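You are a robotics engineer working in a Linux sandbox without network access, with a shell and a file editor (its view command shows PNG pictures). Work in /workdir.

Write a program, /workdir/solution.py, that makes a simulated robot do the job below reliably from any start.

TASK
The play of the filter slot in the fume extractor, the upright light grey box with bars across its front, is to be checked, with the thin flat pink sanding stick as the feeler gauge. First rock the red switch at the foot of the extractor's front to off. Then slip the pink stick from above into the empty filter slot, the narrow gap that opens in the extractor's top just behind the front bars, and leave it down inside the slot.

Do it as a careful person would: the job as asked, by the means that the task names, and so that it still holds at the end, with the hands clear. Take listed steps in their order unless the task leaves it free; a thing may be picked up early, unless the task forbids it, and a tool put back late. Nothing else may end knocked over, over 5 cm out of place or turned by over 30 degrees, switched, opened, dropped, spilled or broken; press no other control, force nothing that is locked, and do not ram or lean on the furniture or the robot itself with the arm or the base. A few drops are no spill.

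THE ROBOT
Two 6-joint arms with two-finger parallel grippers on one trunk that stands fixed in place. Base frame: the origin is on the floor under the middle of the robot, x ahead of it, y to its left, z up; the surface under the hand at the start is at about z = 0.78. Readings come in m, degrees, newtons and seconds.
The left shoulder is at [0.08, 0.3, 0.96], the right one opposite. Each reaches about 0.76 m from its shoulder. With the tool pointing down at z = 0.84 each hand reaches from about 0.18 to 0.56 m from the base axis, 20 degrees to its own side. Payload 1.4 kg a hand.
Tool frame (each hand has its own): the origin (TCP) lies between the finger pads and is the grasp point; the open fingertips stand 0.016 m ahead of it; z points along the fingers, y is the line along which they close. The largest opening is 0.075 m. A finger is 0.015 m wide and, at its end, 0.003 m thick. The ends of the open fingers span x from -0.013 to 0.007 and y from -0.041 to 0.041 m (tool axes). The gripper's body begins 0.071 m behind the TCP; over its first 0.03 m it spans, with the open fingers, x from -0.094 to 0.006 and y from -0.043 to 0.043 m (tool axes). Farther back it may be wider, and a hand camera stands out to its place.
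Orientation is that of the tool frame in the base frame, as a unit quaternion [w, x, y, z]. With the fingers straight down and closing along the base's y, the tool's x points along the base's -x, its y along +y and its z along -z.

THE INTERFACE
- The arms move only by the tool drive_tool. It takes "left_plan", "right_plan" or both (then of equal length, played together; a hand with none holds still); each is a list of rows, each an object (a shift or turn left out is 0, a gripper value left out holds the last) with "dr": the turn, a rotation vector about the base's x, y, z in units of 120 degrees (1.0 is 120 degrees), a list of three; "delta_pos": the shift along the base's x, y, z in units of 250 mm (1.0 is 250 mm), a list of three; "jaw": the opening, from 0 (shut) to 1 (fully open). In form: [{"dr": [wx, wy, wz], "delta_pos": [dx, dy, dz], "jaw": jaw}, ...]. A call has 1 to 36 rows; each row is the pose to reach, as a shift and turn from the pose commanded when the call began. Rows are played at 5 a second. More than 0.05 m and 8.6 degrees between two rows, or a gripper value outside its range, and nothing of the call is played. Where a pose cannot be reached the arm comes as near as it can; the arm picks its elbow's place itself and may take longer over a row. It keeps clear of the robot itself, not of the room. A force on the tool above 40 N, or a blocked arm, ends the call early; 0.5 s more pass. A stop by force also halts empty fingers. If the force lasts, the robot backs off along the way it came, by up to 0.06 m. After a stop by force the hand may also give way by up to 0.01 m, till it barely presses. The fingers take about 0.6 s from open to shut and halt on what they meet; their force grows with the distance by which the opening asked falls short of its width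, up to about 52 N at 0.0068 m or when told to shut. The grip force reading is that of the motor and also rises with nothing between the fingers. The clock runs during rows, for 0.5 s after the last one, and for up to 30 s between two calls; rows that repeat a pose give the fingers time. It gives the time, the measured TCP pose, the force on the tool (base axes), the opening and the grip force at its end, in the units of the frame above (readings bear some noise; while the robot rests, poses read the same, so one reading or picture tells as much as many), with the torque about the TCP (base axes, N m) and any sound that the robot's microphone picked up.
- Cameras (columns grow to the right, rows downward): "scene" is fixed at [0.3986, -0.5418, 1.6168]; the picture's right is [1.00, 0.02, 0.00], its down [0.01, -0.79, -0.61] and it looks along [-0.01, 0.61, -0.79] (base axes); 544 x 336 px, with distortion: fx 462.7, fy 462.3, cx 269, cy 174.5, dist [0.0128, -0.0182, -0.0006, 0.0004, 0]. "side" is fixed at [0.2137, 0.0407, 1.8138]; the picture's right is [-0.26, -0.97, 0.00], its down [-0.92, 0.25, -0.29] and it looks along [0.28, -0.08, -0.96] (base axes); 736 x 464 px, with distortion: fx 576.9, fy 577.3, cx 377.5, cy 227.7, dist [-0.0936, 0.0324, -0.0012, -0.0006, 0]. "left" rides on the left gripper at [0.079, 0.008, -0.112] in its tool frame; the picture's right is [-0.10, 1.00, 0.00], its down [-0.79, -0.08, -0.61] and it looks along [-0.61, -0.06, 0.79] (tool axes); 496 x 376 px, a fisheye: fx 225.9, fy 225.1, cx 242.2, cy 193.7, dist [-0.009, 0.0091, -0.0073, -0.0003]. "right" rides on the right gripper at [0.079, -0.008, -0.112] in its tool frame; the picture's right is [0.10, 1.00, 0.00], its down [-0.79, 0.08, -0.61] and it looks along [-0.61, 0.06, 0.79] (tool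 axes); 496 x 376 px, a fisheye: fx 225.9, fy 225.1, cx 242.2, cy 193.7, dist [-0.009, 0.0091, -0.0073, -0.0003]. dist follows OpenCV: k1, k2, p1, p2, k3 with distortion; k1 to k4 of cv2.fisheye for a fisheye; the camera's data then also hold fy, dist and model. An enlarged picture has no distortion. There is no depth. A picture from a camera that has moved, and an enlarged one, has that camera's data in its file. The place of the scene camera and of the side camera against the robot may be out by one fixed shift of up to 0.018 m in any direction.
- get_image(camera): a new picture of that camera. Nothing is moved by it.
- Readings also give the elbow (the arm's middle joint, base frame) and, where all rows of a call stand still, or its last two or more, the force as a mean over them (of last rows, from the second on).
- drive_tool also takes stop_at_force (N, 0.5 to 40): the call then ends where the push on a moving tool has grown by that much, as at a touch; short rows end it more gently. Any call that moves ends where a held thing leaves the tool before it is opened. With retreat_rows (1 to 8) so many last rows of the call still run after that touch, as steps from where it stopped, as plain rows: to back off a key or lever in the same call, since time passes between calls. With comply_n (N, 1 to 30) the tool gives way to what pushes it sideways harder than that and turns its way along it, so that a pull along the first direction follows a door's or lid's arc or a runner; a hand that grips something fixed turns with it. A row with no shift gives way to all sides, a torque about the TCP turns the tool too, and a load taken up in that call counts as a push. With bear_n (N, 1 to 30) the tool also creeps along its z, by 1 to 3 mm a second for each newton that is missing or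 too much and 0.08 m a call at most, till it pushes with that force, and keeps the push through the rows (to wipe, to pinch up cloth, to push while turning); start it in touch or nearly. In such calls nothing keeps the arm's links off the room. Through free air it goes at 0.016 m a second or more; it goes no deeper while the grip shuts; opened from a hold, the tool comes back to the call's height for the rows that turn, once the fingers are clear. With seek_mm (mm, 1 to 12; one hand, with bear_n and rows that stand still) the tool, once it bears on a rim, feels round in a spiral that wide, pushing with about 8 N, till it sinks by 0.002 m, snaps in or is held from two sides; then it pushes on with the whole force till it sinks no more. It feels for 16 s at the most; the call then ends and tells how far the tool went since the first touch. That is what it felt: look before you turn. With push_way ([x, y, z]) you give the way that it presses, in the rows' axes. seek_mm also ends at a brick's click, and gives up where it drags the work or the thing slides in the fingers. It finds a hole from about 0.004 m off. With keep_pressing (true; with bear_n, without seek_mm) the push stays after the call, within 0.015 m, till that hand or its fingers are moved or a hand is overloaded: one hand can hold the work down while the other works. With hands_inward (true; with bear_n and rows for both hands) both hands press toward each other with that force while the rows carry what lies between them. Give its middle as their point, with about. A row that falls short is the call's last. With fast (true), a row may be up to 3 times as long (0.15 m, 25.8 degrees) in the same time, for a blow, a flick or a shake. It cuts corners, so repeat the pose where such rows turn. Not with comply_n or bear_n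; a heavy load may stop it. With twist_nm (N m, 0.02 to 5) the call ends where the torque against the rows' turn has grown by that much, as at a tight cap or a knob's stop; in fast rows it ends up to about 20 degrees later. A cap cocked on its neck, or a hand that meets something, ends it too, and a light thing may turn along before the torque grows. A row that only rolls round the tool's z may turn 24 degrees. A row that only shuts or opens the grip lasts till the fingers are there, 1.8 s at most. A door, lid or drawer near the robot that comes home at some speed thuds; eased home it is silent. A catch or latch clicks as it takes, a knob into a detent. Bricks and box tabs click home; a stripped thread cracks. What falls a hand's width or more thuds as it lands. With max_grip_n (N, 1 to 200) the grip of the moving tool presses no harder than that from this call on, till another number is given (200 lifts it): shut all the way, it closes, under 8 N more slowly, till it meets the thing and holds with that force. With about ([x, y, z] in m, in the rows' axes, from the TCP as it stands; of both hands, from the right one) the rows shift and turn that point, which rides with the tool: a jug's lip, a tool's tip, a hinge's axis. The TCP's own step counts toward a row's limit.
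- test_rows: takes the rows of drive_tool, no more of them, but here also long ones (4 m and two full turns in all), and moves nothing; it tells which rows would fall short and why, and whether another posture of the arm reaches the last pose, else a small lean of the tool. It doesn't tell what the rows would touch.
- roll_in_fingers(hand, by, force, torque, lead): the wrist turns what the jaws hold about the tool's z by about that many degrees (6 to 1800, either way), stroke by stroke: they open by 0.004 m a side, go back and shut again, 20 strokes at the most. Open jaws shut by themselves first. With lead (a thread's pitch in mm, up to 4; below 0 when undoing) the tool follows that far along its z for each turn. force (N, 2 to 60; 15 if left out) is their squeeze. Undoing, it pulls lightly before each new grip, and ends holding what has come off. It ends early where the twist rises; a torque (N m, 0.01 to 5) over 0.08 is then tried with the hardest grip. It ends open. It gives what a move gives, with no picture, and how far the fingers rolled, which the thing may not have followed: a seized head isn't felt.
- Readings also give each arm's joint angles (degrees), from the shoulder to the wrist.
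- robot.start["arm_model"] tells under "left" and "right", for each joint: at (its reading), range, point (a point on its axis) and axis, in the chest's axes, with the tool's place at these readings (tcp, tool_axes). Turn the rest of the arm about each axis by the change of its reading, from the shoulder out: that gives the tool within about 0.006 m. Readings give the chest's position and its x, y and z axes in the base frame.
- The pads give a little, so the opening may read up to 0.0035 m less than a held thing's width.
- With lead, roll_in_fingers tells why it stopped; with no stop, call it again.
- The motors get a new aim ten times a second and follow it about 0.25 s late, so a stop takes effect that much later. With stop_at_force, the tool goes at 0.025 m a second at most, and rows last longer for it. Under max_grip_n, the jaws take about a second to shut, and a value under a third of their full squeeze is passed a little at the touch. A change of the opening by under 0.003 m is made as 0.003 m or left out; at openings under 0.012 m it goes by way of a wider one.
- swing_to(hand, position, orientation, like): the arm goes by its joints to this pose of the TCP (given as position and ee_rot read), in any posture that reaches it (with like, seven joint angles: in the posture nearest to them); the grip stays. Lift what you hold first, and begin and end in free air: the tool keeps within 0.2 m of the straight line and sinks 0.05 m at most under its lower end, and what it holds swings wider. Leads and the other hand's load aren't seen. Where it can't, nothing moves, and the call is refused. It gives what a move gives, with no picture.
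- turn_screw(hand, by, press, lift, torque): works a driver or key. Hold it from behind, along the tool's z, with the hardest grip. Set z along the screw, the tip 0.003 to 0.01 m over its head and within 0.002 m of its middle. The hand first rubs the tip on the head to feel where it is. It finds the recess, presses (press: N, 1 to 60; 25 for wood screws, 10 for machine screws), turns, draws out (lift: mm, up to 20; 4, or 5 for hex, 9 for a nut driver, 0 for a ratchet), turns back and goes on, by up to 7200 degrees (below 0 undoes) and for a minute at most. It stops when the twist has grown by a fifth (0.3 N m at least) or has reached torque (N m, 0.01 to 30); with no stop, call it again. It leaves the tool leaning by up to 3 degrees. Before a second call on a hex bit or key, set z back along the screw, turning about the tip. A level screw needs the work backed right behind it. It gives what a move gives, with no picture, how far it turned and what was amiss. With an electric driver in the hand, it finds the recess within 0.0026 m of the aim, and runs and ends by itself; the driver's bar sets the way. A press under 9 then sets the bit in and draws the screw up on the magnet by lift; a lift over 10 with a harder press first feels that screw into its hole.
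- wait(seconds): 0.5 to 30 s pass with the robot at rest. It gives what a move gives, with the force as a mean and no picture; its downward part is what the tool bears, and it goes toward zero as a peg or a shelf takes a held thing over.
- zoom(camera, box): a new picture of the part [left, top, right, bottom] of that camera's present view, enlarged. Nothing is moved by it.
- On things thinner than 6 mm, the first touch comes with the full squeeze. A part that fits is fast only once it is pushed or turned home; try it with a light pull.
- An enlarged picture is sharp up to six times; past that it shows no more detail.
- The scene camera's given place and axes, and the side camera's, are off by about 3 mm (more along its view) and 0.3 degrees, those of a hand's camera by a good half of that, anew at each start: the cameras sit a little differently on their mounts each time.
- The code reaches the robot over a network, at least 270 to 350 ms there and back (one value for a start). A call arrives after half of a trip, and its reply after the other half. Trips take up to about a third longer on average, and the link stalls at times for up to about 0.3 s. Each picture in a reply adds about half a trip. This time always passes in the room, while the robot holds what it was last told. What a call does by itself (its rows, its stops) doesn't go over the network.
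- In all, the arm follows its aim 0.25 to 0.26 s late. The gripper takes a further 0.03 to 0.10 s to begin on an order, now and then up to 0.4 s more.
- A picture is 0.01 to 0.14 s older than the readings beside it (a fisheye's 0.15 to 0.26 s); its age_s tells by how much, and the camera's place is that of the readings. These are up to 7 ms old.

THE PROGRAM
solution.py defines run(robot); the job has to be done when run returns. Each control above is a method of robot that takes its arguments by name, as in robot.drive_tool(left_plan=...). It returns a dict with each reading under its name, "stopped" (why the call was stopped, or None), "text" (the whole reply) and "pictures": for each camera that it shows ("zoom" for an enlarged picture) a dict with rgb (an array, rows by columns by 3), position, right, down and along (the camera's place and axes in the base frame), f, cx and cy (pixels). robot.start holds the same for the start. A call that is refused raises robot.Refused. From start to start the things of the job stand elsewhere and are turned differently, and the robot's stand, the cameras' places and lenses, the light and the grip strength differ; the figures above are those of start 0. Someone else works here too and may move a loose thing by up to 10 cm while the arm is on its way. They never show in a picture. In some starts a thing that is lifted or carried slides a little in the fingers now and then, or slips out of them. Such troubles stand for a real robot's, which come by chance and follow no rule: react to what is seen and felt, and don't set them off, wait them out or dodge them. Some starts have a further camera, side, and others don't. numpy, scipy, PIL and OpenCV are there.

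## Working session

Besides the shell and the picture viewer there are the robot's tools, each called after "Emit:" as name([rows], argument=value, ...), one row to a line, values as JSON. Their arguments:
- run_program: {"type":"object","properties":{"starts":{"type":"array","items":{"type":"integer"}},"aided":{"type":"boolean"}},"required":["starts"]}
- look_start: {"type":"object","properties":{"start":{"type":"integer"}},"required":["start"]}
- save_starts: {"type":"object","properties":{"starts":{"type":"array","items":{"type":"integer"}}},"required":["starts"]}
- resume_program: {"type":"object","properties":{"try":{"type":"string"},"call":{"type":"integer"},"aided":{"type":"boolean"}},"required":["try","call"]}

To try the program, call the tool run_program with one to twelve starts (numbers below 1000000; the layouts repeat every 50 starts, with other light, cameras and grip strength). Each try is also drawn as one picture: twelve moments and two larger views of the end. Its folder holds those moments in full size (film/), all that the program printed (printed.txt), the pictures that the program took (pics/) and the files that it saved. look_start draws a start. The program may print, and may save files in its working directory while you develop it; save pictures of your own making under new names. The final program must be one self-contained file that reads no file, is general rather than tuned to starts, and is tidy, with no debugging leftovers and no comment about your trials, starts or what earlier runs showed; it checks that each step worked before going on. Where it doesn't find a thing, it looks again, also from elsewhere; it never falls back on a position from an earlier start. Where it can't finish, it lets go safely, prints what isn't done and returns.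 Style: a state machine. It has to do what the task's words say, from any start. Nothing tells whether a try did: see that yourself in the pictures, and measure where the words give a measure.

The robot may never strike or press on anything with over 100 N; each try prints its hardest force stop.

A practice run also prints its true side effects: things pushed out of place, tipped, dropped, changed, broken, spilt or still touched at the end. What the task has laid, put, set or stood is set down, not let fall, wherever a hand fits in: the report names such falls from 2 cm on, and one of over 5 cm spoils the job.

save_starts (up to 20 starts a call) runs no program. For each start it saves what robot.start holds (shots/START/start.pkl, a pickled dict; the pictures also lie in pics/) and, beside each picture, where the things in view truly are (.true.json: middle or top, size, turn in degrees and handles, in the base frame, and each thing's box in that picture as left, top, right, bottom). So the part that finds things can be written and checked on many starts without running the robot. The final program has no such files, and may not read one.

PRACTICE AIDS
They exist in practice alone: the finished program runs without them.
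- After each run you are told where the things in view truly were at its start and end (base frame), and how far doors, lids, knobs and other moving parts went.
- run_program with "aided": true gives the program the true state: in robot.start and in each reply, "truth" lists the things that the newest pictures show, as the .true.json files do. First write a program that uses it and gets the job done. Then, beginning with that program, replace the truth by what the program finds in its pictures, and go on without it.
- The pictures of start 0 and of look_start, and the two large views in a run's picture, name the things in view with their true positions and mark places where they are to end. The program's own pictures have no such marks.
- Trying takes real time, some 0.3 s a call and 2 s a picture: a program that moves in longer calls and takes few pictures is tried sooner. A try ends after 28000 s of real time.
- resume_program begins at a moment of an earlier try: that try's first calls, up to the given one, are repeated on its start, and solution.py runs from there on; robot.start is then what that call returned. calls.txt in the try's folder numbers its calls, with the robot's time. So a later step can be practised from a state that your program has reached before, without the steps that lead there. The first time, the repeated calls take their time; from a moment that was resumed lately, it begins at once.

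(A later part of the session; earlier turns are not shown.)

Emit:
run_program(starts=[1000,2018,3002,4006,5009,6016,7025,8026,9027,10028,11029,12004])

```text
start 1000: the program ran to its end; ended at 200 s after 128 calls; force stops 0; side effects: none; picture: runs/016_start1000/film.png
truly, at the start (base frame, m): extractor switch middle [0.477, -0.213, 0.803], turned to 12.0 degrees (shut -12.0, open 12.0); sanding stick middle [0.49, 0.08, 0.783], turned -117.0 degrees; extractor filter slot top [0.496, -0.144, 0.824], turned -87.0 degrees; airbrush needle stop middle [0.595, 0.245, 0.939], turned to 0.0 degrees (shut 0.0, open 270.0); airbrush holder middle [0.627, 0.265, 0.852], turned -90.0 degrees; airbrush middle [0.641, 0.295, 0.908], turned -134.0 degrees; fume extractor middle [0.524, -0.143, 0.882], turned -87.0 degrees; extractor rotor middle [0.537, -0.142, 0.899], turned to 0.1 degrees (shut 0.0, open 360.0); fume extractor cord middle [0.576, -0.272, 0.807]; sanding stick middle [0.605, -0.324, 0.783], turned -90.0 degrees; toothpick with putty middle [0.699, 0.361, 0.783], turned 59.0 degrees; model stowage box middle [0.61, 0.55, 0.79], turned -80.0 degrees; sanding stick middle [0.635, -0.32, 0.783], turned -92.0 degrees; small bent armour plate middle [0.724, 0.341, 0.785], turned 59.0 degrees; airbrush cup lid middle [0.68, 0.125, 0.785], turned -90.0 degrees; fume extractor plug middle [0.647, -0.211, 0.801], turned -83.0 degrees
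truly, at the end (base frame, m): extractor switch middle [0.477, -0.213, 0.802], turned to -12.0 degrees (shut -12.0, open 12.0); sanding stick middle [0.493, -0.109, 0.895], turned 144.0 degrees; extractor filter slot top [0.496, -0.144, 0.824], turned -87.0 degrees; airbrush needle stop middle [0.595, 0.245, 0.939], turned to 0.0 degrees (shut 0.0, open 270.0); extractor rotor middle [0.537, -0.142, 0.899], turned to 0.1 degrees (shut 0.0, open 360.0); fume extractor middle [0.524, -0.143, 0.882], turned -87.0 degrees; fume extractor cord middle [0.576, -0.272, 0.807]; airbrush middle [0.641, 0.295, 0.908], turned -134.0 degrees; airbrush trigger middle [0.655, 0.304, 0.919], turned to -0.0 degrees (shut 0.0, open 22.0); sanding stick middle [0.605, -0.324, 0.783], turned -90.0 degrees; airbrush holder middle [0.627, 0.265, 0.852], turned -90.0 degrees; sanding stick middle [0.635, -0.32, 0.783], turned -92.0 degrees; model stowage box middle [0.61, 0.55, 0.79], turned -80.0 degrees; pressure knob middle [0.695, -0.28, 0.916], turned to 150.0 degrees (shut 0.0, open 300.0)
truly, parts that move: extractor switch turns from -12 (shut) to 12 (open) degrees: 12 at the start, -12 to 12 on the way, -12 at the end; airbrush needle stop turns from 0 (shut) to 270 (open) degrees: 0 at the start, 0 to 0 on the way, 0 at the end; extractor rotor turns from 0 (shut) to 360 (open) degrees: 0.1 at the start, 0.1 to 0.1 on the way, 0.1 at the end; pressure knob turns from 0 (shut) to 300 (open) degrees: 150 at the start, 150 to 150 on the way, 150 at the end; tank drain lever turns from 0 (shut) to 90 (open) degrees: 0 at the start, 0 to 0 on the way, 0 at the end; airbrush trigger turns from 0 (shut) to 22 (open) degrees: -0 at the start, -0 to -0 on the way, -0 at the end; compressor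 switch turns from -12 (shut) to 12 (open) degrees: 12 at the start, 12 to 12 on the way, 12 at the end

start 2018: the program ran to its end; ended at 250 s after 155 calls; force stops 0; side effects: none; picture: runs/016_start2018/film.png
truly, at the start (base frame, m): extractor switch middle [0.527, -0.113, 0.803], turned to 12.0 degrees (shut -12.0, open 12.0); sanding stick middle [0.556, 0.214, 0.783], turned -83.0 degrees; extractor filter slot top [0.546, -0.044, 0.824], turned -87.0 degrees; airbrush needle stop middle [0.645, 0.345, 0.939], turned to 0.0 degrees (shut 0.0, open 270.0); fume extractor cord middle [0.626, -0.172, 0.807]; sanding stick middle [0.655, -0.224, 0.783], turned -90.0 degrees; airbrush holder middle [0.677, 0.365, 0.852], turned -90.0 degrees; sanding stick middle [0.685, -0.22, 0.783], turned -92.0 degrees; fume extractor middle [0.574, -0.043, 0.882], turned -87.0 degrees; extractor rotor middle [0.587, -0.042, 0.899], turned to 0.1 degrees (shut 0.0, open 360.0); airbrush middle [0.691, 0.395, 0.908], turned -134.0 degrees; airbrush trigger middle [0.705, 0.404, 0.919], turned to -0.0 degrees (shut 0.0, open 22.0); braided air hose middle [0.675, 0.124, 0.799]; airbrush cup lid middle [0.73, 0.225, 0.785], turned -90.0 degrees; fume extractor plug middle [0.697, -0.111, 0.801], turned -83.0 degrees; pressure knob middle [0.745, -0.18, 0.916], turned to 150.0 degrees (shut 0.0, open 300.0)
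truly, at the end (base frame, m): extractor switch middle [0.527, -0.113, 0.802], turned to -12.0 degrees (shut -12.0, open 12.0); sanding stick middle [0.546, -0.027, 0.895], turned -93.0 degrees; extractor filter slot top [0.546, -0.044, 0.824], turned -87.0 degrees; airbrush needle stop middle [0.645, 0.345, 0.939], turned to 0.0 degrees (shut 0.0, open 270.0); fume extractor cord middle [0.626, -0.172, 0.807]
truly, parts that move: extractor switch turns from -12 (shut) to 12 (open) degrees: 12 at the start, -12 to 12 on the way, -12 at the end; airbrush needle stop turns from 0 (shut) to 270 (open) degrees: 0 at the start, 0 to 0 on the way, 0 at the end; extractor rotor turns from 0 (shut) to 360 (open) degrees: 0.1 at the start, 0 to 0.1 on the way, 0 at the end; airbrush trigger turns from 0 (shut) to 22 (open) degrees: -0 at the start, -0 to -0 on the way, -0 at the end; pressure knob turns from 0 (shut) to 300 (open) degrees: 150 at the start, 150 to 150 on the way, 150 at the end; tank drain lever turns from 0 (shut) to 90 (open) degrees: 0 at the start, 0 to 0 on the way, 0 at the end; compressor switch turns from -12 (shut) to 12 (open) degrees: 12 at the start, 12 to 12 on the way, 12 at the end
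Setback in switch_off: the extractor is not where it was.
Setback in switch_off: the extractor is not where it was.
Setback in switch_off: the extractor is not where it was.

start 3002: the program ran to its end; ended at 187 s after 126 calls; force stops 0; side effects: none; picture: runs/016_start3002/film.png
truly, at the start (base frame, m): extractor switch middle [0.427, -0.163, 0.803], turned to 12.0 degrees (shut -12.0, open 12.0); sanding stick middle [0.439, 0.143, 0.783], turned -104.0 degrees; extractor filter slot top [0.446, -0.094, 0.824], turned -87.0 degrees; airbrush needle stop middle [0.545, 0.295, 0.939], turned to 0.0 degrees (shut 0.0, open 270.0); fume extractor cord middle [0.526, -0.222, 0.807]; sanding stick middle [0.555, -0.274, 0.783], turned -90.0 degrees; airbrush holder middle [0.577, 0.315, 0.852], turned -90.0 degrees; airbrush middle [0.591, 0.345, 0.908], turned -134.0 degrees; sanding stick middle [0.585, -0.27, 0.783], turned -92.0 degrees; fume extractor middle [0.474, -0.093, 0.882], turned -87.0 degrees; extractor rotor middle [0.487, -0.092, 0.899], turned to 0.1 degrees (shut 0.0, open 360.0); fume extractor plug middle [0.597, -0.161, 0.801], turned -83.0 degrees; pressure knob middle [0.645, -0.23, 0.916], turned to 150.0 degrees (shut 0.0, open 300.0); airbrush cup lid middle [0.63, 0.175, 0.785], turned -90.0 degrees; tank drain lever middle [0.698, -0.308, 0.864], turned to 0.0 degrees (shut 0.0, open 90.0); braided air hose middle [0.575, 0.074, 0.799]
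truly, at the end (base frame, m): extractor switch middle [0.427, -0.163, 0.802], turned to -12.0 degrees (shut -12.0, open 12.0); sanding stick middle [0.445, -0.075, 0.895], turned -176.0 degrees; extractor filter slot top [0.446, -0.094, 0.824], turned -87.0 degrees; airbrush needle stop middle [0.545, 0.295, 0.939], turned to 0.0 degrees (shut 0.0, open 270.0); airbrush middle [0.591, 0.345, 0.908], turned -134.0 degrees; fume extractor cord middle [0.526, -0.222, 0.807]; airbrush trigger middle [0.605, 0.354, 0.919], turned to -0.0 degrees (shut 0.0, open 22.0); extractor rotor middle [0.487, -0.092, 0.899], turned to 0.1 degrees (shut 0.0, open 360.0); fume extractor middle [0.474, -0.093, 0.882], turned -87.0 degrees; sanding stick middle [0.555, -0.274, 0.783], turned -90.0 degrees; airbrush holder middle [0.577, 0.315, 0.852], turned -90.0 degrees; sanding stick middle [0.585, -0.27, 0.783], turned -92.0 degrees; pressure knob middle [0.645, -0.23, 0.916], turned to 150.0 degrees (shut 0.0, open 300.0); fume extractor plug middle [0.597, -0.161, 0.801], turned -83.0 degrees; model stowage box middle [0.56, 0.6, 0.79], turned -80.0 degrees
truly, parts that move: extractor switch turns from -12 (shut) to 12 (open) degrees: 12 at the start, -12 to 12 on the way, -12 at the end; airbrush needle stop turns from 0 (shut) to 270 (open) degrees: 0 at the start, 0 to 0 on the way, 0 at the end; extractor rotor turns from 0 (shut) to 360 (open) degrees: 0.1 at the start, 0.1 to 0.1 on the way, 0.1 at the end; pressure knob turns from 0 (shut) to 300 (open) degrees: 150 at the start, 150 to 150 on the way, 150 at the end; tank drain lever turns from 0 (shut) to 90 (open) degrees: 0 at the start, 0 to 0 on the way, 0 at the end; compressor switch turns from -12 (shut) to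 12 (open) degrees: 12 at the start, 12 to 12 on the way, 12 at the end; airbrush trigger turns from 0 (shut) to 22 (open) degrees: -0 at the start, -0 to -0 on the way, -0 at the end

start 4006: the program ran to its end; ended at 151 s after 105 calls; force stops 0; side effects: none; picture: runs/016_start4006/film.png
truly, at the start (base frame, m): extractor switch middle [0.527, -0.114, 0.803], turned to 12.0 degrees (shut -12.0, open 12.0); sanding stick middle [0.56, 0.264, 0.783], turned 62.0 degrees; extractor filter slot top [0.546, -0.045, 0.824], turned -87.0 degrees; airbrush needle stop middle [0.645, 0.345, 0.939], turned to 0.0 degrees (shut 0.0, open 270.0); fume extractor cord middle [0.626, -0.172, 0.807]; sanding stick middle [0.655, -0.224, 0.783], turned -90.0 degrees; airbrush holder middle [0.677, 0.365, 0.852], turned -90.0 degrees; fume extractor middle [0.574, -0.043, 0.882], turned -87.0 degrees; sanding stick middle [0.685, -0.22, 0.783], turned -92.0 degrees; airbrush middle [0.691, 0.395, 0.908], turned -134.0 degrees; extractor rotor middle [0.587, -0.043, 0.899], turned to 0.1 degrees (shut 0.0, open 360.0); airbrush trigger middle [0.705, 0.404, 0.919], turned to -0.0 degrees (shut 0.0, open 22.0); braided air hose middle [0.675, 0.124, 0.799]; airbrush cup lid middle [0.73, 0.225, 0.785], turned -90.0 degrees; fume extractor plug middle [0.697, -0.111, 0.801], turned -83.0 degrees; pressure knob middle [0.745, -0.18, 0.916], turned to 150.0 degrees (shut 0.0, open 300.0)
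truly, at the end (base frame, m): extractor switch middle [0.528, -0.114, 0.802], turned to -12.0 degrees (shut -12.0, open 12.0); sanding stick middle [0.548, -0.027, 0.895], turned -176.0 degrees; extractor filter slot top [0.546, -0.045, 0.824], turned -87.0 degrees; airbrush needle stop middle [0.645, 0.345, 0.939], turned to 0.0 degrees (shut 0.0, open 270.0)
truly, parts that move: extractor switch turns from -12 (shut) to 12 (open) degrees: 12 at the start, -12 to 12 on the way, -12 at the end; airbrush needle stop turns from 0 (shut) to 270 (open) degrees: 0 at the start, 0 to 0 on the way, 0 at the end; extractor rotor turns from 0 (shut) to 360 (open) degrees: 0.1 at the start, 0 to 0.1 on the way, 0 at the end; airbrush trigger turns from 0 (shut) to 22 (open) degrees: -0 at the start, -0 to -0 on the way, -0 at the end; pressure knob turns from 0 (shut) to 300 (open) degrees: 150 at the start, 150 to 150 on the way, 150 at the end; tank drain lever turns from 0 (shut) to 90 (open) degrees: 0 at the start, 0 to 0 on the way, 0 at the end; compressor switch turns from -12 (shut) to 12 (open) degrees: 12 at the start, 12 to 12 on the way, 12 at the end

start 5009: the program ran to its end; ended at 193 s after 133 calls; force stops 0; side effects: none; picture: runs/016_start5009/film.png
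truly, at the start (base frame, m): extractor switch middle [0.427, -0.213, 0.803], turned to 12.0 degrees (shut -12.0, open 12.0); sanding stick middle [0.417, -0.003, 0.783], turned -1.0 degrees; extractor filter slot top [0.446, -0.144, 0.824], turned -87.0 degrees; airbrush needle stop middle [0.545, 0.245, 0.939], turned to 0.0 degrees (shut 0.0, open 270.0); airbrush holder middle [0.577, 0.265, 0.852], turned -90.0 degrees; airbrush middle [0.591, 0.295, 0.908], turned -134.0 degrees; airbrush trigger middle [0.605, 0.304, 0.919], turned to -0.0 degrees (shut 0.0, open 22.0); fume extractor middle [0.474, -0.143, 0.882], turned -87.0 degrees; fume extractor cord middle [0.526, -0.272, 0.807]; extractor rotor middle [0.487, -0.142, 0.899], turned to 0.1 degrees (shut 0.0, open 360.0); sanding stick middle [0.555, -0.324, 0.783], turned -90.0 degrees; sanding stick middle [0.585, -0.32, 0.783], turned -92.0 degrees; airbrush cup lid middle [0.63, 0.125, 0.785], turned -90.0 degrees; model stowage box middle [0.56, 0.55, 0.79], turned -80.0 degrees; fume extractor plug middle [0.597, -0.211, 0.801], turned -83.0 degrees; braided air hose middle [0.575, 0.024, 0.799]
truly, at the end (base frame, m): extractor switch middle [0.427, -0.213, 0.802], turned to -12.0 degrees (shut -12.0, open 12.0); sanding stick middle [0.447, -0.095, 0.895], turned -175.0 degrees; extractor filter slot top [0.446, -0.144, 0.824], turned -87.0 degrees; airbrush needle stop middle [0.545, 0.245, 0.939], turned to 0.0 degrees (shut 0.0, open 270.0); extractor rotor middle [0.487, -0.142, 0.899], turned to 0.0 degrees (shut 0.0, open 360.0); fume extractor cord middle [0.526, -0.272, 0.807]; fume extractor middle [0.474, -0.143, 0.882], turned -87.0 degrees; airbrush middle [0.591, 0.295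, 0.908], turned -134.0 degrees; airbrush trigger middle [0.605, 0.304, 0.919], turned to -0.0 degrees (shut 0.0, open 22.0); sanding stick middle [0.555, -0.324, 0.783], turned -90.0 degrees; sanding stick middle [0.585, -0.32, 0.783], turned -92.0 degrees; pressure knob middle [0.645, -0.28, 0.916], turned to 150.0 degrees (shut 0.0, open 300.0); airbrush holder middle [0.577, 0.265, 0.852], turned -90.0 degrees; fume extractor plug middle [0.597, -0.211, 0.801], turned -83.0 degrees; model stowage box middle [0.56, 0.55, 0.79], turned -80.0 degrees
truly, parts that move: extractor switch turns from -12 (shut) to 12 (open) degrees: 12 at the start, -12 to 12 on the way, -12 at the end; airbrush needle stop turns from 0 (shut) to 270 (open) degrees: 0 at the start, 0 to 0 on the way, 0 at the end; airbrush trigger turns from 0 (shut) to 22 (open) degrees: -0 at the start, -0 to -0 on the way, -0 at the end; extractor rotor turns from 0 (shut) to 360 (open) degrees: 0.1 at the start, 0 to 0.1 on the way, 0 at the end; pressure knob turns from 0 (shut) to 300 (open) degrees: 150 at the start, 150 to 150 on the way, 150 at the end; tank drain lever turns from 0 (shut) to 90 (open) degrees: 0 at the start, 0 to 0 on the way, 0 at the end; compressor switch turns from -12 (shut) to 12 (open) degrees: 12 at the start, 12 to 12 on the way, 12 at the end

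start 6016: the program ran to its end; ended at 207 s after 138 calls; force stops 0; side effects: none; picture: runs/016_start6016/film.png
truly, at the start (base frame, m): extractor switch middle [0.527, -0.163, 0.803], turned to 12.0 degrees (shut -12.0, open 12.0); sanding stick middle [0.475, -0.019, 0.783], turned -78.0 degrees; extractor filter slot top [0.546, -0.094, 0.824], turned -87.0 degrees; fume extractor cord middle [0.626, -0.222, 0.807]; airbrush needle stop middle [0.645, 0.295, 0.939], turned to 0.0 degrees (shut 0.0, open 270.0); fume extractor middle [0.574, -0.093, 0.882], turned -87.0 degrees; sanding stick middle [0.655, -0.274, 0.783], turned -90.0 degrees; extractor rotor middle [0.587, -0.092, 0.899], turned to 0.1 degrees (shut 0.0, open 360.0); airbrush holder middle [0.677, 0.315, 0.852], turned -90.0 degrees; sanding stick middle [0.685, -0.27, 0.783], turned -92.0 degrees; airbrush middle [0.691, 0.345, 0.908], turned -134.0 degrees; airbrush trigger middle [0.705, 0.354, 0.919], turned to -0.0 degrees (shut 0.0, open 22.0); pressure knob middle [0.745, -0.23, 0.916], turned to 150.0 degrees (shut 0.0, open 300.0); braided air hose middle [0.675, 0.074, 0.799]; airbrush cup lid middle [0.73, 0.175, 0.785], turned -90.0 degrees; tank drain lever middle [0.798, -0.308, 0.864], turned to 0.0 degrees (shut 0.0, open 90.0)
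truly, at the end (base frame, m): extractor switch middle [0.527, -0.163, 0.802], turned to -12.0 degrees (shut -12.0, open 12.0); sanding stick middle [0.55, -0.047, 0.895], turned -97.0 degrees; extractor filter slot top [0.546, -0.094, 0.824], turned -87.0 degrees; airbrush needle stop middle [0.645, 0.295, 0.939], turned to 0.0 degrees (shut 0.0, open 270.0); extractor rotor middle [0.587, -0.092, 0.899], turned to 0.0 degrees (shut 0.0, open 360.0); fume extractor cord middle [0.626, -0.222, 0.807]; fume extractor middle [0.574, -0.093, 0.882], turned -87.0 degrees; airbrush middle [0.691, 0.345, 0.908], turned -134.0 degrees; airbrush trigger middle [0.705, 0.354, 0.919], turned to -0.0 degrees (shut 0.0, open 22.0)
truly, parts that move: extractor switch turns from -12 (shut) to 12 (open) degrees: 12 at the start, -12 to 12 on the way, -12 at the end; airbrush needle stop turns from 0 (shut) to 270 (open) degrees: 0 at the start, 0 to 0 on the way, 0 at the end; extractor rotor turns from 0 (shut) to 360 (open) degrees: 0.1 at the start, 0 to 0.1 on the way, 0 at the end; airbrush trigger turns from 0 (shut) to 22 (open) degrees: -0 at the start, -0 to -0 on the way, -0 at the end; pressure knob turns from 0 (shut) to 300 (open) degrees: 150 at the start, 150 to 150 on the way, 150 at the end; tank drain lever turns from 0 (shut) to 90 (open) degrees: 0 at the start, 0 to 0 on the way, 0 at the end; compressor switch turns from -12 (shut) to 12 (open) degrees: 12 at the start, 12 to 12 on the way, 12 at the end

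start 7025: the program ran to its end; ended at 189 s after 128 calls; force stops 0; side effects: none; picture: runs/016_start7025/film.png
truly, at the start (base frame, m): extractor switch middle [0.427, -0.163, 0.803], turned to 12.0 degrees (shut -12.0, open 12.0); sanding stick middle [0.434, 0.187, 0.783], turned 79.0 degrees; extractor filter slot top [0.446, -0.094, 0.824], turned -87.0 degrees; airbrush needle stop middle [0.545, 0.295, 0.939], turned to 0.0 degrees (shut 0.0, open 270.0); fume extractor cord middle [0.526, -0.222, 0.807]; sanding stick middle [0.555, -0.274, 0.783], turned -90.0 degrees; airbrush holder middle [0.577, 0.315, 0.852], turned -90.0 degrees; airbrush middle [0.591, 0.345, 0.908], turned -134.0 degrees; sanding stick middle [0.585, -0.27, 0.783], turned -92.0 degrees; fume extractor middle [0.474, -0.093, 0.882], turned -87.0 degrees; extractor rotor middle [0.487, -0.092, 0.899], turned to 0.1 degrees (shut 0.0, open 360.0); fume extractor plug middle [0.597, -0.161, 0.801], turned -83.0 degrees; pressure knob middle [0.645, -0.23, 0.916], turned to 150.0 degrees (shut 0.0, open 300.0); airbrush cup lid middle [0.63, 0.175, 0.785], turned -90.0 degrees; tank drain lever middle [0.698, -0.308, 0.864], turned to 0.0 degrees (shut 0.0, open 90.0); braided air hose middle [0.575, 0.074, 0.799]
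truly, at the end (base frame, m): extractor switch middle [0.427, -0.163, 0.802], turned to -12.0 degrees (shut -12.0, open 12.0); sanding stick middle [0.442, -0.075, 0.895], turned -178.0 degrees; extractor filter slot top [0.446, -0.094, 0.824], turned -87.0 degrees; airbrush needle stop middle [0.545, 0.295, 0.939], turned to 0.0 degrees (shut 0.0, open 270.0); fume extractor cord middle [0.526, -0.222, 0.807]; airbrush middle [0.591, 0.345, 0.908], turned -134.0 degrees; airbrush trigger middle [0.605, 0.354, 0.919], turned to -0.0 degrees (shut 0.0, open 22.0); extractor rotor middle [0.487, -0.092, 0.899], turned to 0.1 degrees (shut 0.0, open 360.0); fume extractor middle [0.474, -0.093, 0.882], turned -87.0 degrees; sanding stick middle [0.555, -0.274, 0.783], turned -90.0 degrees; airbrush holder middle [0.577, 0.315, 0.852], turned -90.0 degrees; sanding stick middle [0.585, -0.27, 0.783], turned -92.0 degrees; pressure knob middle [0.645, -0.23, 0.916], turned to 150.0 degrees (shut 0.0, open 300.0); fume extractor plug middle [0.597, -0.161, 0.801], turned -83.0 degrees; model stowage box middle [0.56, 0.6, 0.79], turned -80.0 degrees
truly, parts that move: extractor switch turns from -12 (shut) to 12 (open) degrees: 12 at the start, -12 to 12 on the way, -12 at the end; airbrush needle stop turns from 0 (shut) to 270 (open) degrees: 0 at the start, 0 to 0 on the way, 0 at the end; extractor rotor turns from 0 (shut) to 360 (open) degrees: 0.1 at the start, 0.1 to 0.1 on the way, 0.1 at the end; pressure knob turns from 0 (shut) to 300 (open) degrees: 150 at the start, 150 to 150 on the way, 150 at the end; tank drain lever turns from 0 (shut) to 90 (open) degrees: 0 at the start, 0 to 0 on the way, 0 at the end; compressor switch turns from -12 (shut) to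 12 (open) degrees: 12 at the start, 12 to 12 on the way, 12 at the end; airbrush trigger turns from 0 (shut) to 22 (open) degrees: -0 at the start, -0 to -0 on the way, -0 at the end

start 8026: the program ran to its end; ended at 189 s after 126 calls; force stops 0; side effects: none; picture: runs/016_start8026/film.png
truly, at the start (base frame, m): extractor switch middle [0.477, -0.113, 0.803], turned to 12.0 degrees (shut -12.0, open 12.0); sanding stick middle [0.423, 0.137, 0.783], turned -39.0 degrees; extractor filter slot top [0.496, -0.044, 0.824], turned -87.0 degrees; fume extractor cord middle [0.576, -0.172, 0.807]; sanding stick middle [0.605, -0.224, 0.783], turned -90.0 degrees; airbrush holder middle [0.627, 0.365, 0.852], turned -90.0 degrees; sanding stick middle [0.635, -0.22, 0.783], turned -92.0 degrees; airbrush middle [0.641, 0.395, 0.908], turned -134.0 degrees; fume extractor middle [0.524, -0.043, 0.882], turned -87.0 degrees; extractor rotor middle [0.537, -0.042, 0.899], turned to 0.1 degrees (shut 0.0, open 360.0); braided air hose middle [0.625, 0.124, 0.799]; airbrush cup lid middle [0.68, 0.225, 0.785], turned -90.0 degrees; fume extractor plug middle [0.647, -0.111, 0.801], turned -83.0 degrees; pressure knob middle [0.695, -0.18, 0.916], turned to 150.0 degrees (shut 0.0, open 300.0); spring cover plate middle [0.732, 0.221, 0.844], turned -90.0 degrees; tank drain lever middle [0.748, -0.258, 0.864], turned to 0.0 degrees (shut 0.0, open 90.0)
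truly, at the end (base frame, m): extractor switch middle [0.477, -0.113, 0.802], turned to -12.0 degrees (shut -12.0, open 12.0); sanding stick middle [0.498, -0.026, 0.895], turned 2.0 degrees; extractor filter slot top [0.496, -0.044, 0.824], turned -87.0 degrees; airbrush needle stop middle [0.595, 0.345, 0.939], turned to 0.0 degrees (shut 0.0, open 270.0); airbrush middle [0.641, 0.395, 0.908], turned -134.0 degrees; airbrush trigger middle [0.655, 0.404, 0.919], turned to -0.0 degrees (shut 0.0, open 22.0); airbrush holder middle [0.627, 0.365, 0.852], turned -90.0 degrees; fume extractor cord middle [0.576, -0.172, 0.807]; sanding stick middle [0.605, -0.224, 0.783], turned -90.0 degrees; extractor rotor middle [0.537, -0.042, 0.899], turned to 0.0 degrees (shut 0.0, open 360.0); fume extractor middle [0.524, -0.043, 0.882], turned -87.0 degrees
truly, parts that move: extractor switch turns from -12 (shut) to 12 (open) degrees: 12 at the start, -12 to 12 on the way, -12 at the end; extractor rotor turns from 0 (shut) to 360 (open) degrees: 0.1 at the start, 0 to 0.1 on the way, 0 at the end; pressure knob turns from 0 (shut) to 300 (open) degrees: 150 at the start, 150 to 150 on the way, 150 at the end; tank drain lever turns from 0 (shut) to 90 (open) degrees: 0 at the start, 0 to 0 on the way, 0 at the end; compressor switch turns from -12 (shut) to 12 (open) degrees: 12 at the start, 12 to 12 on the way, 12 at the end; airbrush needle stop turns from 0 (shut) to 270 (open) degrees: 0 at the start, 0 to 0 on the way, 0 at the end; airbrush trigger turns from 0 (shut) to 22 (open) degrees: -0 at the start, -0 to -0 on the way, -0 at the end

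start 9027: the program ran to its end; ended at 198 s after 136 calls; force stops 0; side effects: none; picture: runs/016_start9027/film.png
truly, at the start (base frame, m): extractor switch middle [0.477, -0.113, 0.803], turned to 12.0 degrees (shut -12.0, open 12.0); sanding stick middle [0.444, 0.11, 0.783], turned 166.0 degrees; extractor filter slot top [0.496, -0.044, 0.824], turned -87.0 degrees; fume extractor cord middle [0.576, -0.172, 0.807]; sanding stick middle [0.605, -0.224, 0.783], turned -90.0 degrees; airbrush holder middle [0.627, 0.365, 0.852], turned -90.0 degrees; sanding stick middle [0.635, -0.22, 0.783], turned -92.0 degrees; airbrush middle [0.641, 0.395, 0.908], turned -134.0 degrees; airbrush trigger middle [0.655, 0.404, 0.919], turned to -0.0 degrees (shut 0.0, open 22.0); fume extractor middle [0.524, -0.043, 0.882], turned -87.0 degrees; extractor rotor middle [0.537, -0.042, 0.899], turned to 0.1 degrees (shut 0.0, open 360.0); braided air hose middle [0.625, 0.124, 0.799]; airbrush cup lid middle [0.68, 0.225, 0.785], turned -90.0 degrees; pressure knob middle [0.695, -0.18, 0.916], turned to 150.0 degrees (shut 0.0, open 300.0); fume extractor plug middle [0.647, -0.111, 0.801], turned -83.0 degrees; spring cover plate middle [0.732, 0.221, 0.844], turned -90.0 degrees
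truly, at the end (base frame, m): extractor switch middle [0.477, -0.113, 0.802], turned to -12.0 degrees (shut -12.0, open 12.0); sanding stick middle [0.496, -0.025, 0.895], turned 93.0 degrees; extractor filter slot top [0.496, -0.044, 0.824], turned -87.0 degrees; airbrush needle stop middle [0.595, 0.345, 0.939], turned to 0.0 degrees (shut 0.0, open 270.0); airbrush middle [0.641, 0.395, 0.908], turned -134.0 degrees; airbrush trigger middle [0.655, 0.404, 0.919], turned to -0.0 degrees (shut 0.0, open 22.0); fume extractor cord middle [0.576, -0.172, 0.807]; airbrush holder middle [0.627, 0.365, 0.852], turned -90.0 degrees; sanding stick middle [0.605, -0.224, 0.783], turned -90.0 degrees; extractor rotor middle [0.537, -0.042, 0.899], turned to 0.1 degrees (shut 0.0, open 360.0); fume extractor middle [0.524, -0.043, 0.882], turned -87.0 degrees
truly, parts that move: extractor switch turns from -12 (shut) to 12 (open) degrees: 12 at the start, -12 to 12 on the way, -12 at the end; airbrush trigger turns from 0 (shut) to 22 (open) degrees: -0 at the start, -0 to -0 on the way, -0 at the end; extractor rotor turns from 0 (shut) to 360 (open) degrees: 0.1 at the start, 0.1 to 0.1 on the way, 0.1 at the end; pressure knob turns from 0 (shut) to 300 (open) degrees: 150 at the start, 150 to 150 on the way, 150 at the end; tank drain lever turns from 0 (shut) to 90 (open) degrees: 0 at the start, 0 to 0 on the way, 0 at the end; compressor switch turns from -12 (shut) to 12 (open) degrees: 12 at the start, 12 to 12 on the way, 12 at the end; airbrush needle stop turns from 0 (shut) to 270 (open) degrees: 0 at the start, 0 to 0 on the way, 0 at the end

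start 10028: the program ran to its end; ended at 201 s after 133 calls; force stops 0; side effects: none; picture: runs/016_start10028/film.png
truly, at the start (base frame, m): extractor switch middle [0.477, -0.213, 0.803], turned to 12.0 degrees (shut -12.0, open 12.0); sanding stick middle [0.434, 0.146, 0.783], turned 26.0 degrees; extractor filter slot top [0.496, -0.144, 0.824], turned -87.0 degrees; airbrush needle stop middle [0.595, 0.245, 0.939], turned to 0.0 degrees (shut 0.0, open 270.0); airbrush holder middle [0.627, 0.265, 0.852], turned -90.0 degrees; airbrush middle [0.641, 0.295, 0.908], turned -134.0 degrees; fume extractor middle [0.524, -0.143, 0.882], turned -87.0 degrees; extractor rotor middle [0.537, -0.142, 0.899], turned to 0.1 degrees (shut 0.0, open 360.0); fume extractor cord middle [0.576, -0.272, 0.807]; sanding stick middle [0.605, -0.324, 0.783], turned -90.0 degrees; toothpick with putty middle [0.699, 0.361, 0.783], turned 59.0 degrees; model stowage box middle [0.61, 0.55, 0.79], turned -80.0 degrees; sanding stick middle [0.635, -0.32, 0.783], turned -92.0 degrees; airbrush cup lid middle [0.68, 0.125, 0.785], turned -90.0 degrees; fume extractor plug middle [0.647, -0.211, 0.801], turned -83.0 degrees; braided air hose middle [0.625, 0.024, 0.799]
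truly, at the end (base frame, m): extractor switch middle [0.477, -0.213, 0.802], turned to -12.0 degrees (shut -12.0, open 12.0); sanding stick middle [0.498, -0.094, 0.895], turned -7.0 degrees; extractor filter slot top [0.496, -0.144, 0.824], turned -87.0 degrees; airbrush needle stop middle [0.595, 0.245, 0.939], turned to 0.0 degrees (shut 0.0, open 270.0); extractor rotor middle [0.537, -0.142, 0.899], turned to 0.0 degrees (shut 0.0, open 360.0); fume extractor middle [0.524, -0.143, 0.882], turned -87.0 degrees; fume extractor cord middle [0.576, -0.272, 0.807]; sanding stick middle [0.605, -0.324, 0.783], turned -90.0 degrees; airbrush middle [0.641, 0.295, 0.908], turned -134.0 degrees; airbrush trigger middle [0.655, 0.304, 0.919], turned to -0.0 degrees (shut 0.0, open 22.0); sanding stick middle [0.635, -0.32, 0.783], turned -92.0 degrees; airbrush holder middle [0.627, 0.265, 0.852], turned -90.0 degrees
truly, parts that move: extractor switch turns from -12 (shut) to 12 (open) degrees: 12 at the start, -12 to 12 on the way, -12 at the end; airbrush needle stop turns from 0 (shut) to 270 (open) degrees: 0 at the start, 0 to 0 on the way, 0 at the end; extractor rotor turns from 0 (shut) to 360 (open) degrees: 0.1 at the start, 0 to 0.1 on the way, 0 at the end; pressure knob turns from 0 (shut) to 300 (open) degrees: 150 at the start, 150 to 150 on the way, 150 at the end; tank drain lever turns from 0 (shut) to 90 (open) degrees: 0 at the start, 0 to 0 on the way, 0 at the end; airbrush trigger turns from 0 (shut) to 22 (open) degrees: -0 at the start, -0 to -0 on the way, -0 at the end; compressor switch turns from -12 (shut) to 12 (open) degrees: 12 at the start, 12 to 12 on the way, 12 at the end

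start 11029: the program ran to its end; ended at 196 s after 135 calls; force stops 0; side effects: none; picture: runs/016_start11029/film.png
truly, at the start (base frame, m): extractor switch middle [0.477, -0.163, 0.803], turned to 12.0 degrees (shut -12.0, open 12.0); sanding stick middle [0.444, 0.017, 0.783], turned 102.0 degrees; extractor filter slot top [0.496, -0.094, 0.824], turned -87.0 degrees; airbrush needle stop middle [0.595, 0.295, 0.939], turned to 0.0 degrees (shut 0.0, open 270.0); fume extractor cord middle [0.576, -0.222, 0.807]; sanding stick middle [0.605, -0.274, 0.783], turned -90.0 degrees; airbrush holder middle [0.627, 0.315, 0.852], turned -90.0 degrees; fume extractor middle [0.524, -0.093, 0.882], turned -87.0 degrees; extractor rotor middle [0.537, -0.092, 0.899], turned to 0.1 degrees (shut 0.0, open 360.0); airbrush middle [0.641, 0.345, 0.908], turned -134.0 degrees; sanding stick middle [0.635, -0.27, 0.783], turned -92.0 degrees; airbrush trigger middle [0.655, 0.354, 0.919], turned to -0.0 degrees (shut 0.0, open 22.0); fume extractor plug middle [0.647, -0.161, 0.801], turned -83.0 degrees; pressure knob middle [0.695, -0.23, 0.916], turned to 150.0 degrees (shut 0.0, open 300.0); airbrush cup lid middle [0.68, 0.175, 0.785], turned -90.0 degrees; braided air hose middle [0.625, 0.074, 0.799]
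truly, at the end (base frame, m): extractor switch middle [0.477, -0.163, 0.802], turned to -12.0 degrees (shut -12.0, open 12.0); sanding stick middle [0.495, -0.073, 0.895], turned 2.0 degrees; extractor filter slot top [0.496, -0.094, 0.824], turned -87.0 degrees; airbrush needle stop middle [0.595, 0.295, 0.939], turned to 0.0 degrees (shut 0.0, open 270.0); fume extractor cord middle [0.576, -0.222, 0.807]; extractor rotor middle [0.537, -0.092, 0.899], turned to 0.0 degrees (shut 0.0, open 360.0); fume extractor middle [0.524, -0.093, 0.882], turned -87.0 degrees; airbrush middle [0.641, 0.345, 0.908], turned -134.0 degrees; airbrush trigger middle [0.655, 0.354, 0.919], turned to -0.0 degrees (shut 0.0, open 22.0); sanding stick middle [0.605, -0.274, 0.783], turned -90.0 degrees; airbrush holder middle [0.627, 0.315, 0.852], turned -90.0 degrees; sanding stick middle [0.635, -0.27, 0.783], turned -92.0 degrees
truly, parts that move: extractor switch turns from -12 (shut) to 12 (open) degrees: 12 at the start, -12 to 12 on the way, -12 at the end; airbrush needle stop turns from 0 (shut) to 270 (open) degrees: 0 at the start, 0 to 0 on the way, 0 at the end; extractor rotor turns from 0 (shut) to 360 (open) degrees: 0.1 at the start, 0 to 0.1 on the way, 0 at the end; airbrush trigger turns from 0 (shut) to 22 (open) degrees: -0 at the start, -0 to -0 on the way, -0 at the end; pressure knob turns from 0 (shut) to 300 (open) degrees: 150 at the start, 150 to 150 on the way, 150 at the end; tank drain lever turns from 0 (shut) to 90 (open) degrees: 0 at the start, 0 to 0 on the way, 0 at the end; compressor switch turns from -12 (shut) to 12 (open) degrees: 12 at the start, 12 to 12 on the way, 12 at the end

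start 12004: the program ran to its end; ended at 420 s after 294 calls; force stops 0; side effects: none; picture: runs/016_start12004/film.png
truly, at the start (base frame, m): extractor switch middle [0.477, -0.213, 0.803], turned to 12.0 degrees (shut -12.0, open 12.0); sanding stick middle [0.443, 0.122, 0.783], turned -161.0 degrees; extractor filter slot top [0.496, -0.144, 0.824], turned -87.0 degrees; airbrush needle stop middle [0.595, 0.245, 0.939], turned to 0.0 degrees (shut 0.0, open 270.0); airbrush holder middle [0.627, 0.265, 0.852], turned -90.0 degrees; airbrush middle [0.641, 0.295, 0.908], turned -134.0 degrees; airbrush trigger middle [0.655, 0.304, 0.919], turned to -0.0 degrees (shut 0.0, open 22.0); fume extractor middle [0.524, -0.143, 0.882], turned -87.0 degrees; extractor rotor middle [0.537, -0.142, 0.899], turned to 0.1 degrees (shut 0.0, open 360.0); fume extractor cord middle [0.576, -0.272, 0.807]; sanding stick middle [0.605, -0.324, 0.783], turned -90.0 degrees; toothpick with putty middle [0.699, 0.361, 0.783], turned 59.0 degrees; model stowage box middle [0.61, 0.55, 0.79], turned -80.0 degrees; sanding stick middle [0.635, -0.32, 0.783], turned -92.0 degrees; small bent armour plate middle [0.724, 0.341, 0.785], turned 59.0 degrees; airbrush cup lid middle [0.68, 0.125, 0.785], turned -90.0 degrees
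truly, at the end (base frame, m): extractor switch middle [0.477, -0.213, 0.802], turned to -12.0 degrees (shut -12.0, open 12.0); sanding stick middle [0.497, -0.099, 0.895], turned 175.0 degrees; extractor filter slot top [0.496, -0.144, 0.824], turned -87.0 degrees; airbrush needle stop middle [0.595, 0.245, 0.939], turned to 0.0 degrees (shut 0.0, open 270.0); extractor rotor middle [0.537, -0.142, 0.899], turned to 0.1 degrees (shut 0.0, open 360.0); fume extractor middle [0.524, -0.143, 0.882], turned -87.0 degrees; fume extractor cord middle [0.576, -0.272, 0.807]; airbrush middle [0.641, 0.295, 0.908], turned -134.0 degrees; sanding stick middle [0.605, -0.324, 0.783], turned -90.0 degrees; airbrush trigger middle [0.655, 0.304, 0.919], turned to -0.0 degrees (shut 0.0, open 22.0); airbrush holder middle [0.627, 0.265, 0.852], turned -90.0 degrees; sanding stick middle [0.635, -0.32, 0.783], turned -92.0 degrees; pressure knob middle [0.695, -0.28, 0.916], turned to 150.0 degrees (shut 0.0, open 300.0)
truly, parts that move: extractor switch turns from -12 (shut) to 12 (open) degrees: 12 at the start, -12 to 12 on the way, -12 at the end; airbrush needle stop turns from 0 (shut) to 270 (open) degrees: 0 at the start, 0 to 0 on the way, 0 at the end; airbrush trigger turns from 0 (shut) to 22 (open) degrees: -0 at the start, -0 to -0 on the way, -0 at the end; extractor rotor turns from 0 (shut) to 360 (open) degrees: 0.1 at the start, 0.1 to 0.1 on the way, 0.1 at the end; pressure knob turns from 0 (shut) to 300 (open) degrees: 150 at the start, 150 to 150 on the way, 150 at the end; tank drain lever turns from 0 (shut) to 90 (open) degrees: 0 at the start, 0 to 0 on the way, 0 at the end; compressor switch turns from -12 (shut) to 12 (open) degrees: 12 at the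 start, 12 to 12 on the way, 12 at the end
Setback in lower: the stick does not go down freely.
Setback in lay_handy: the hand did not find the bench where it should be.
Setback in lay_handy: the hand did not find the bench where it should be.
Setback in lay_handy: the hand did not find the bench where it should be.
Setback in lay_handy: the hand did not find the bench where it should be.
Setback in lay_handy: the hand did not find the bench where it should be.
Setback in lay_handy: the hand did not find the bench where it should be.
Setback in lay_handy: the hand did not find the bench where it should be.
Setback in lay_handy: the hand did not find the bench where it should be.
```

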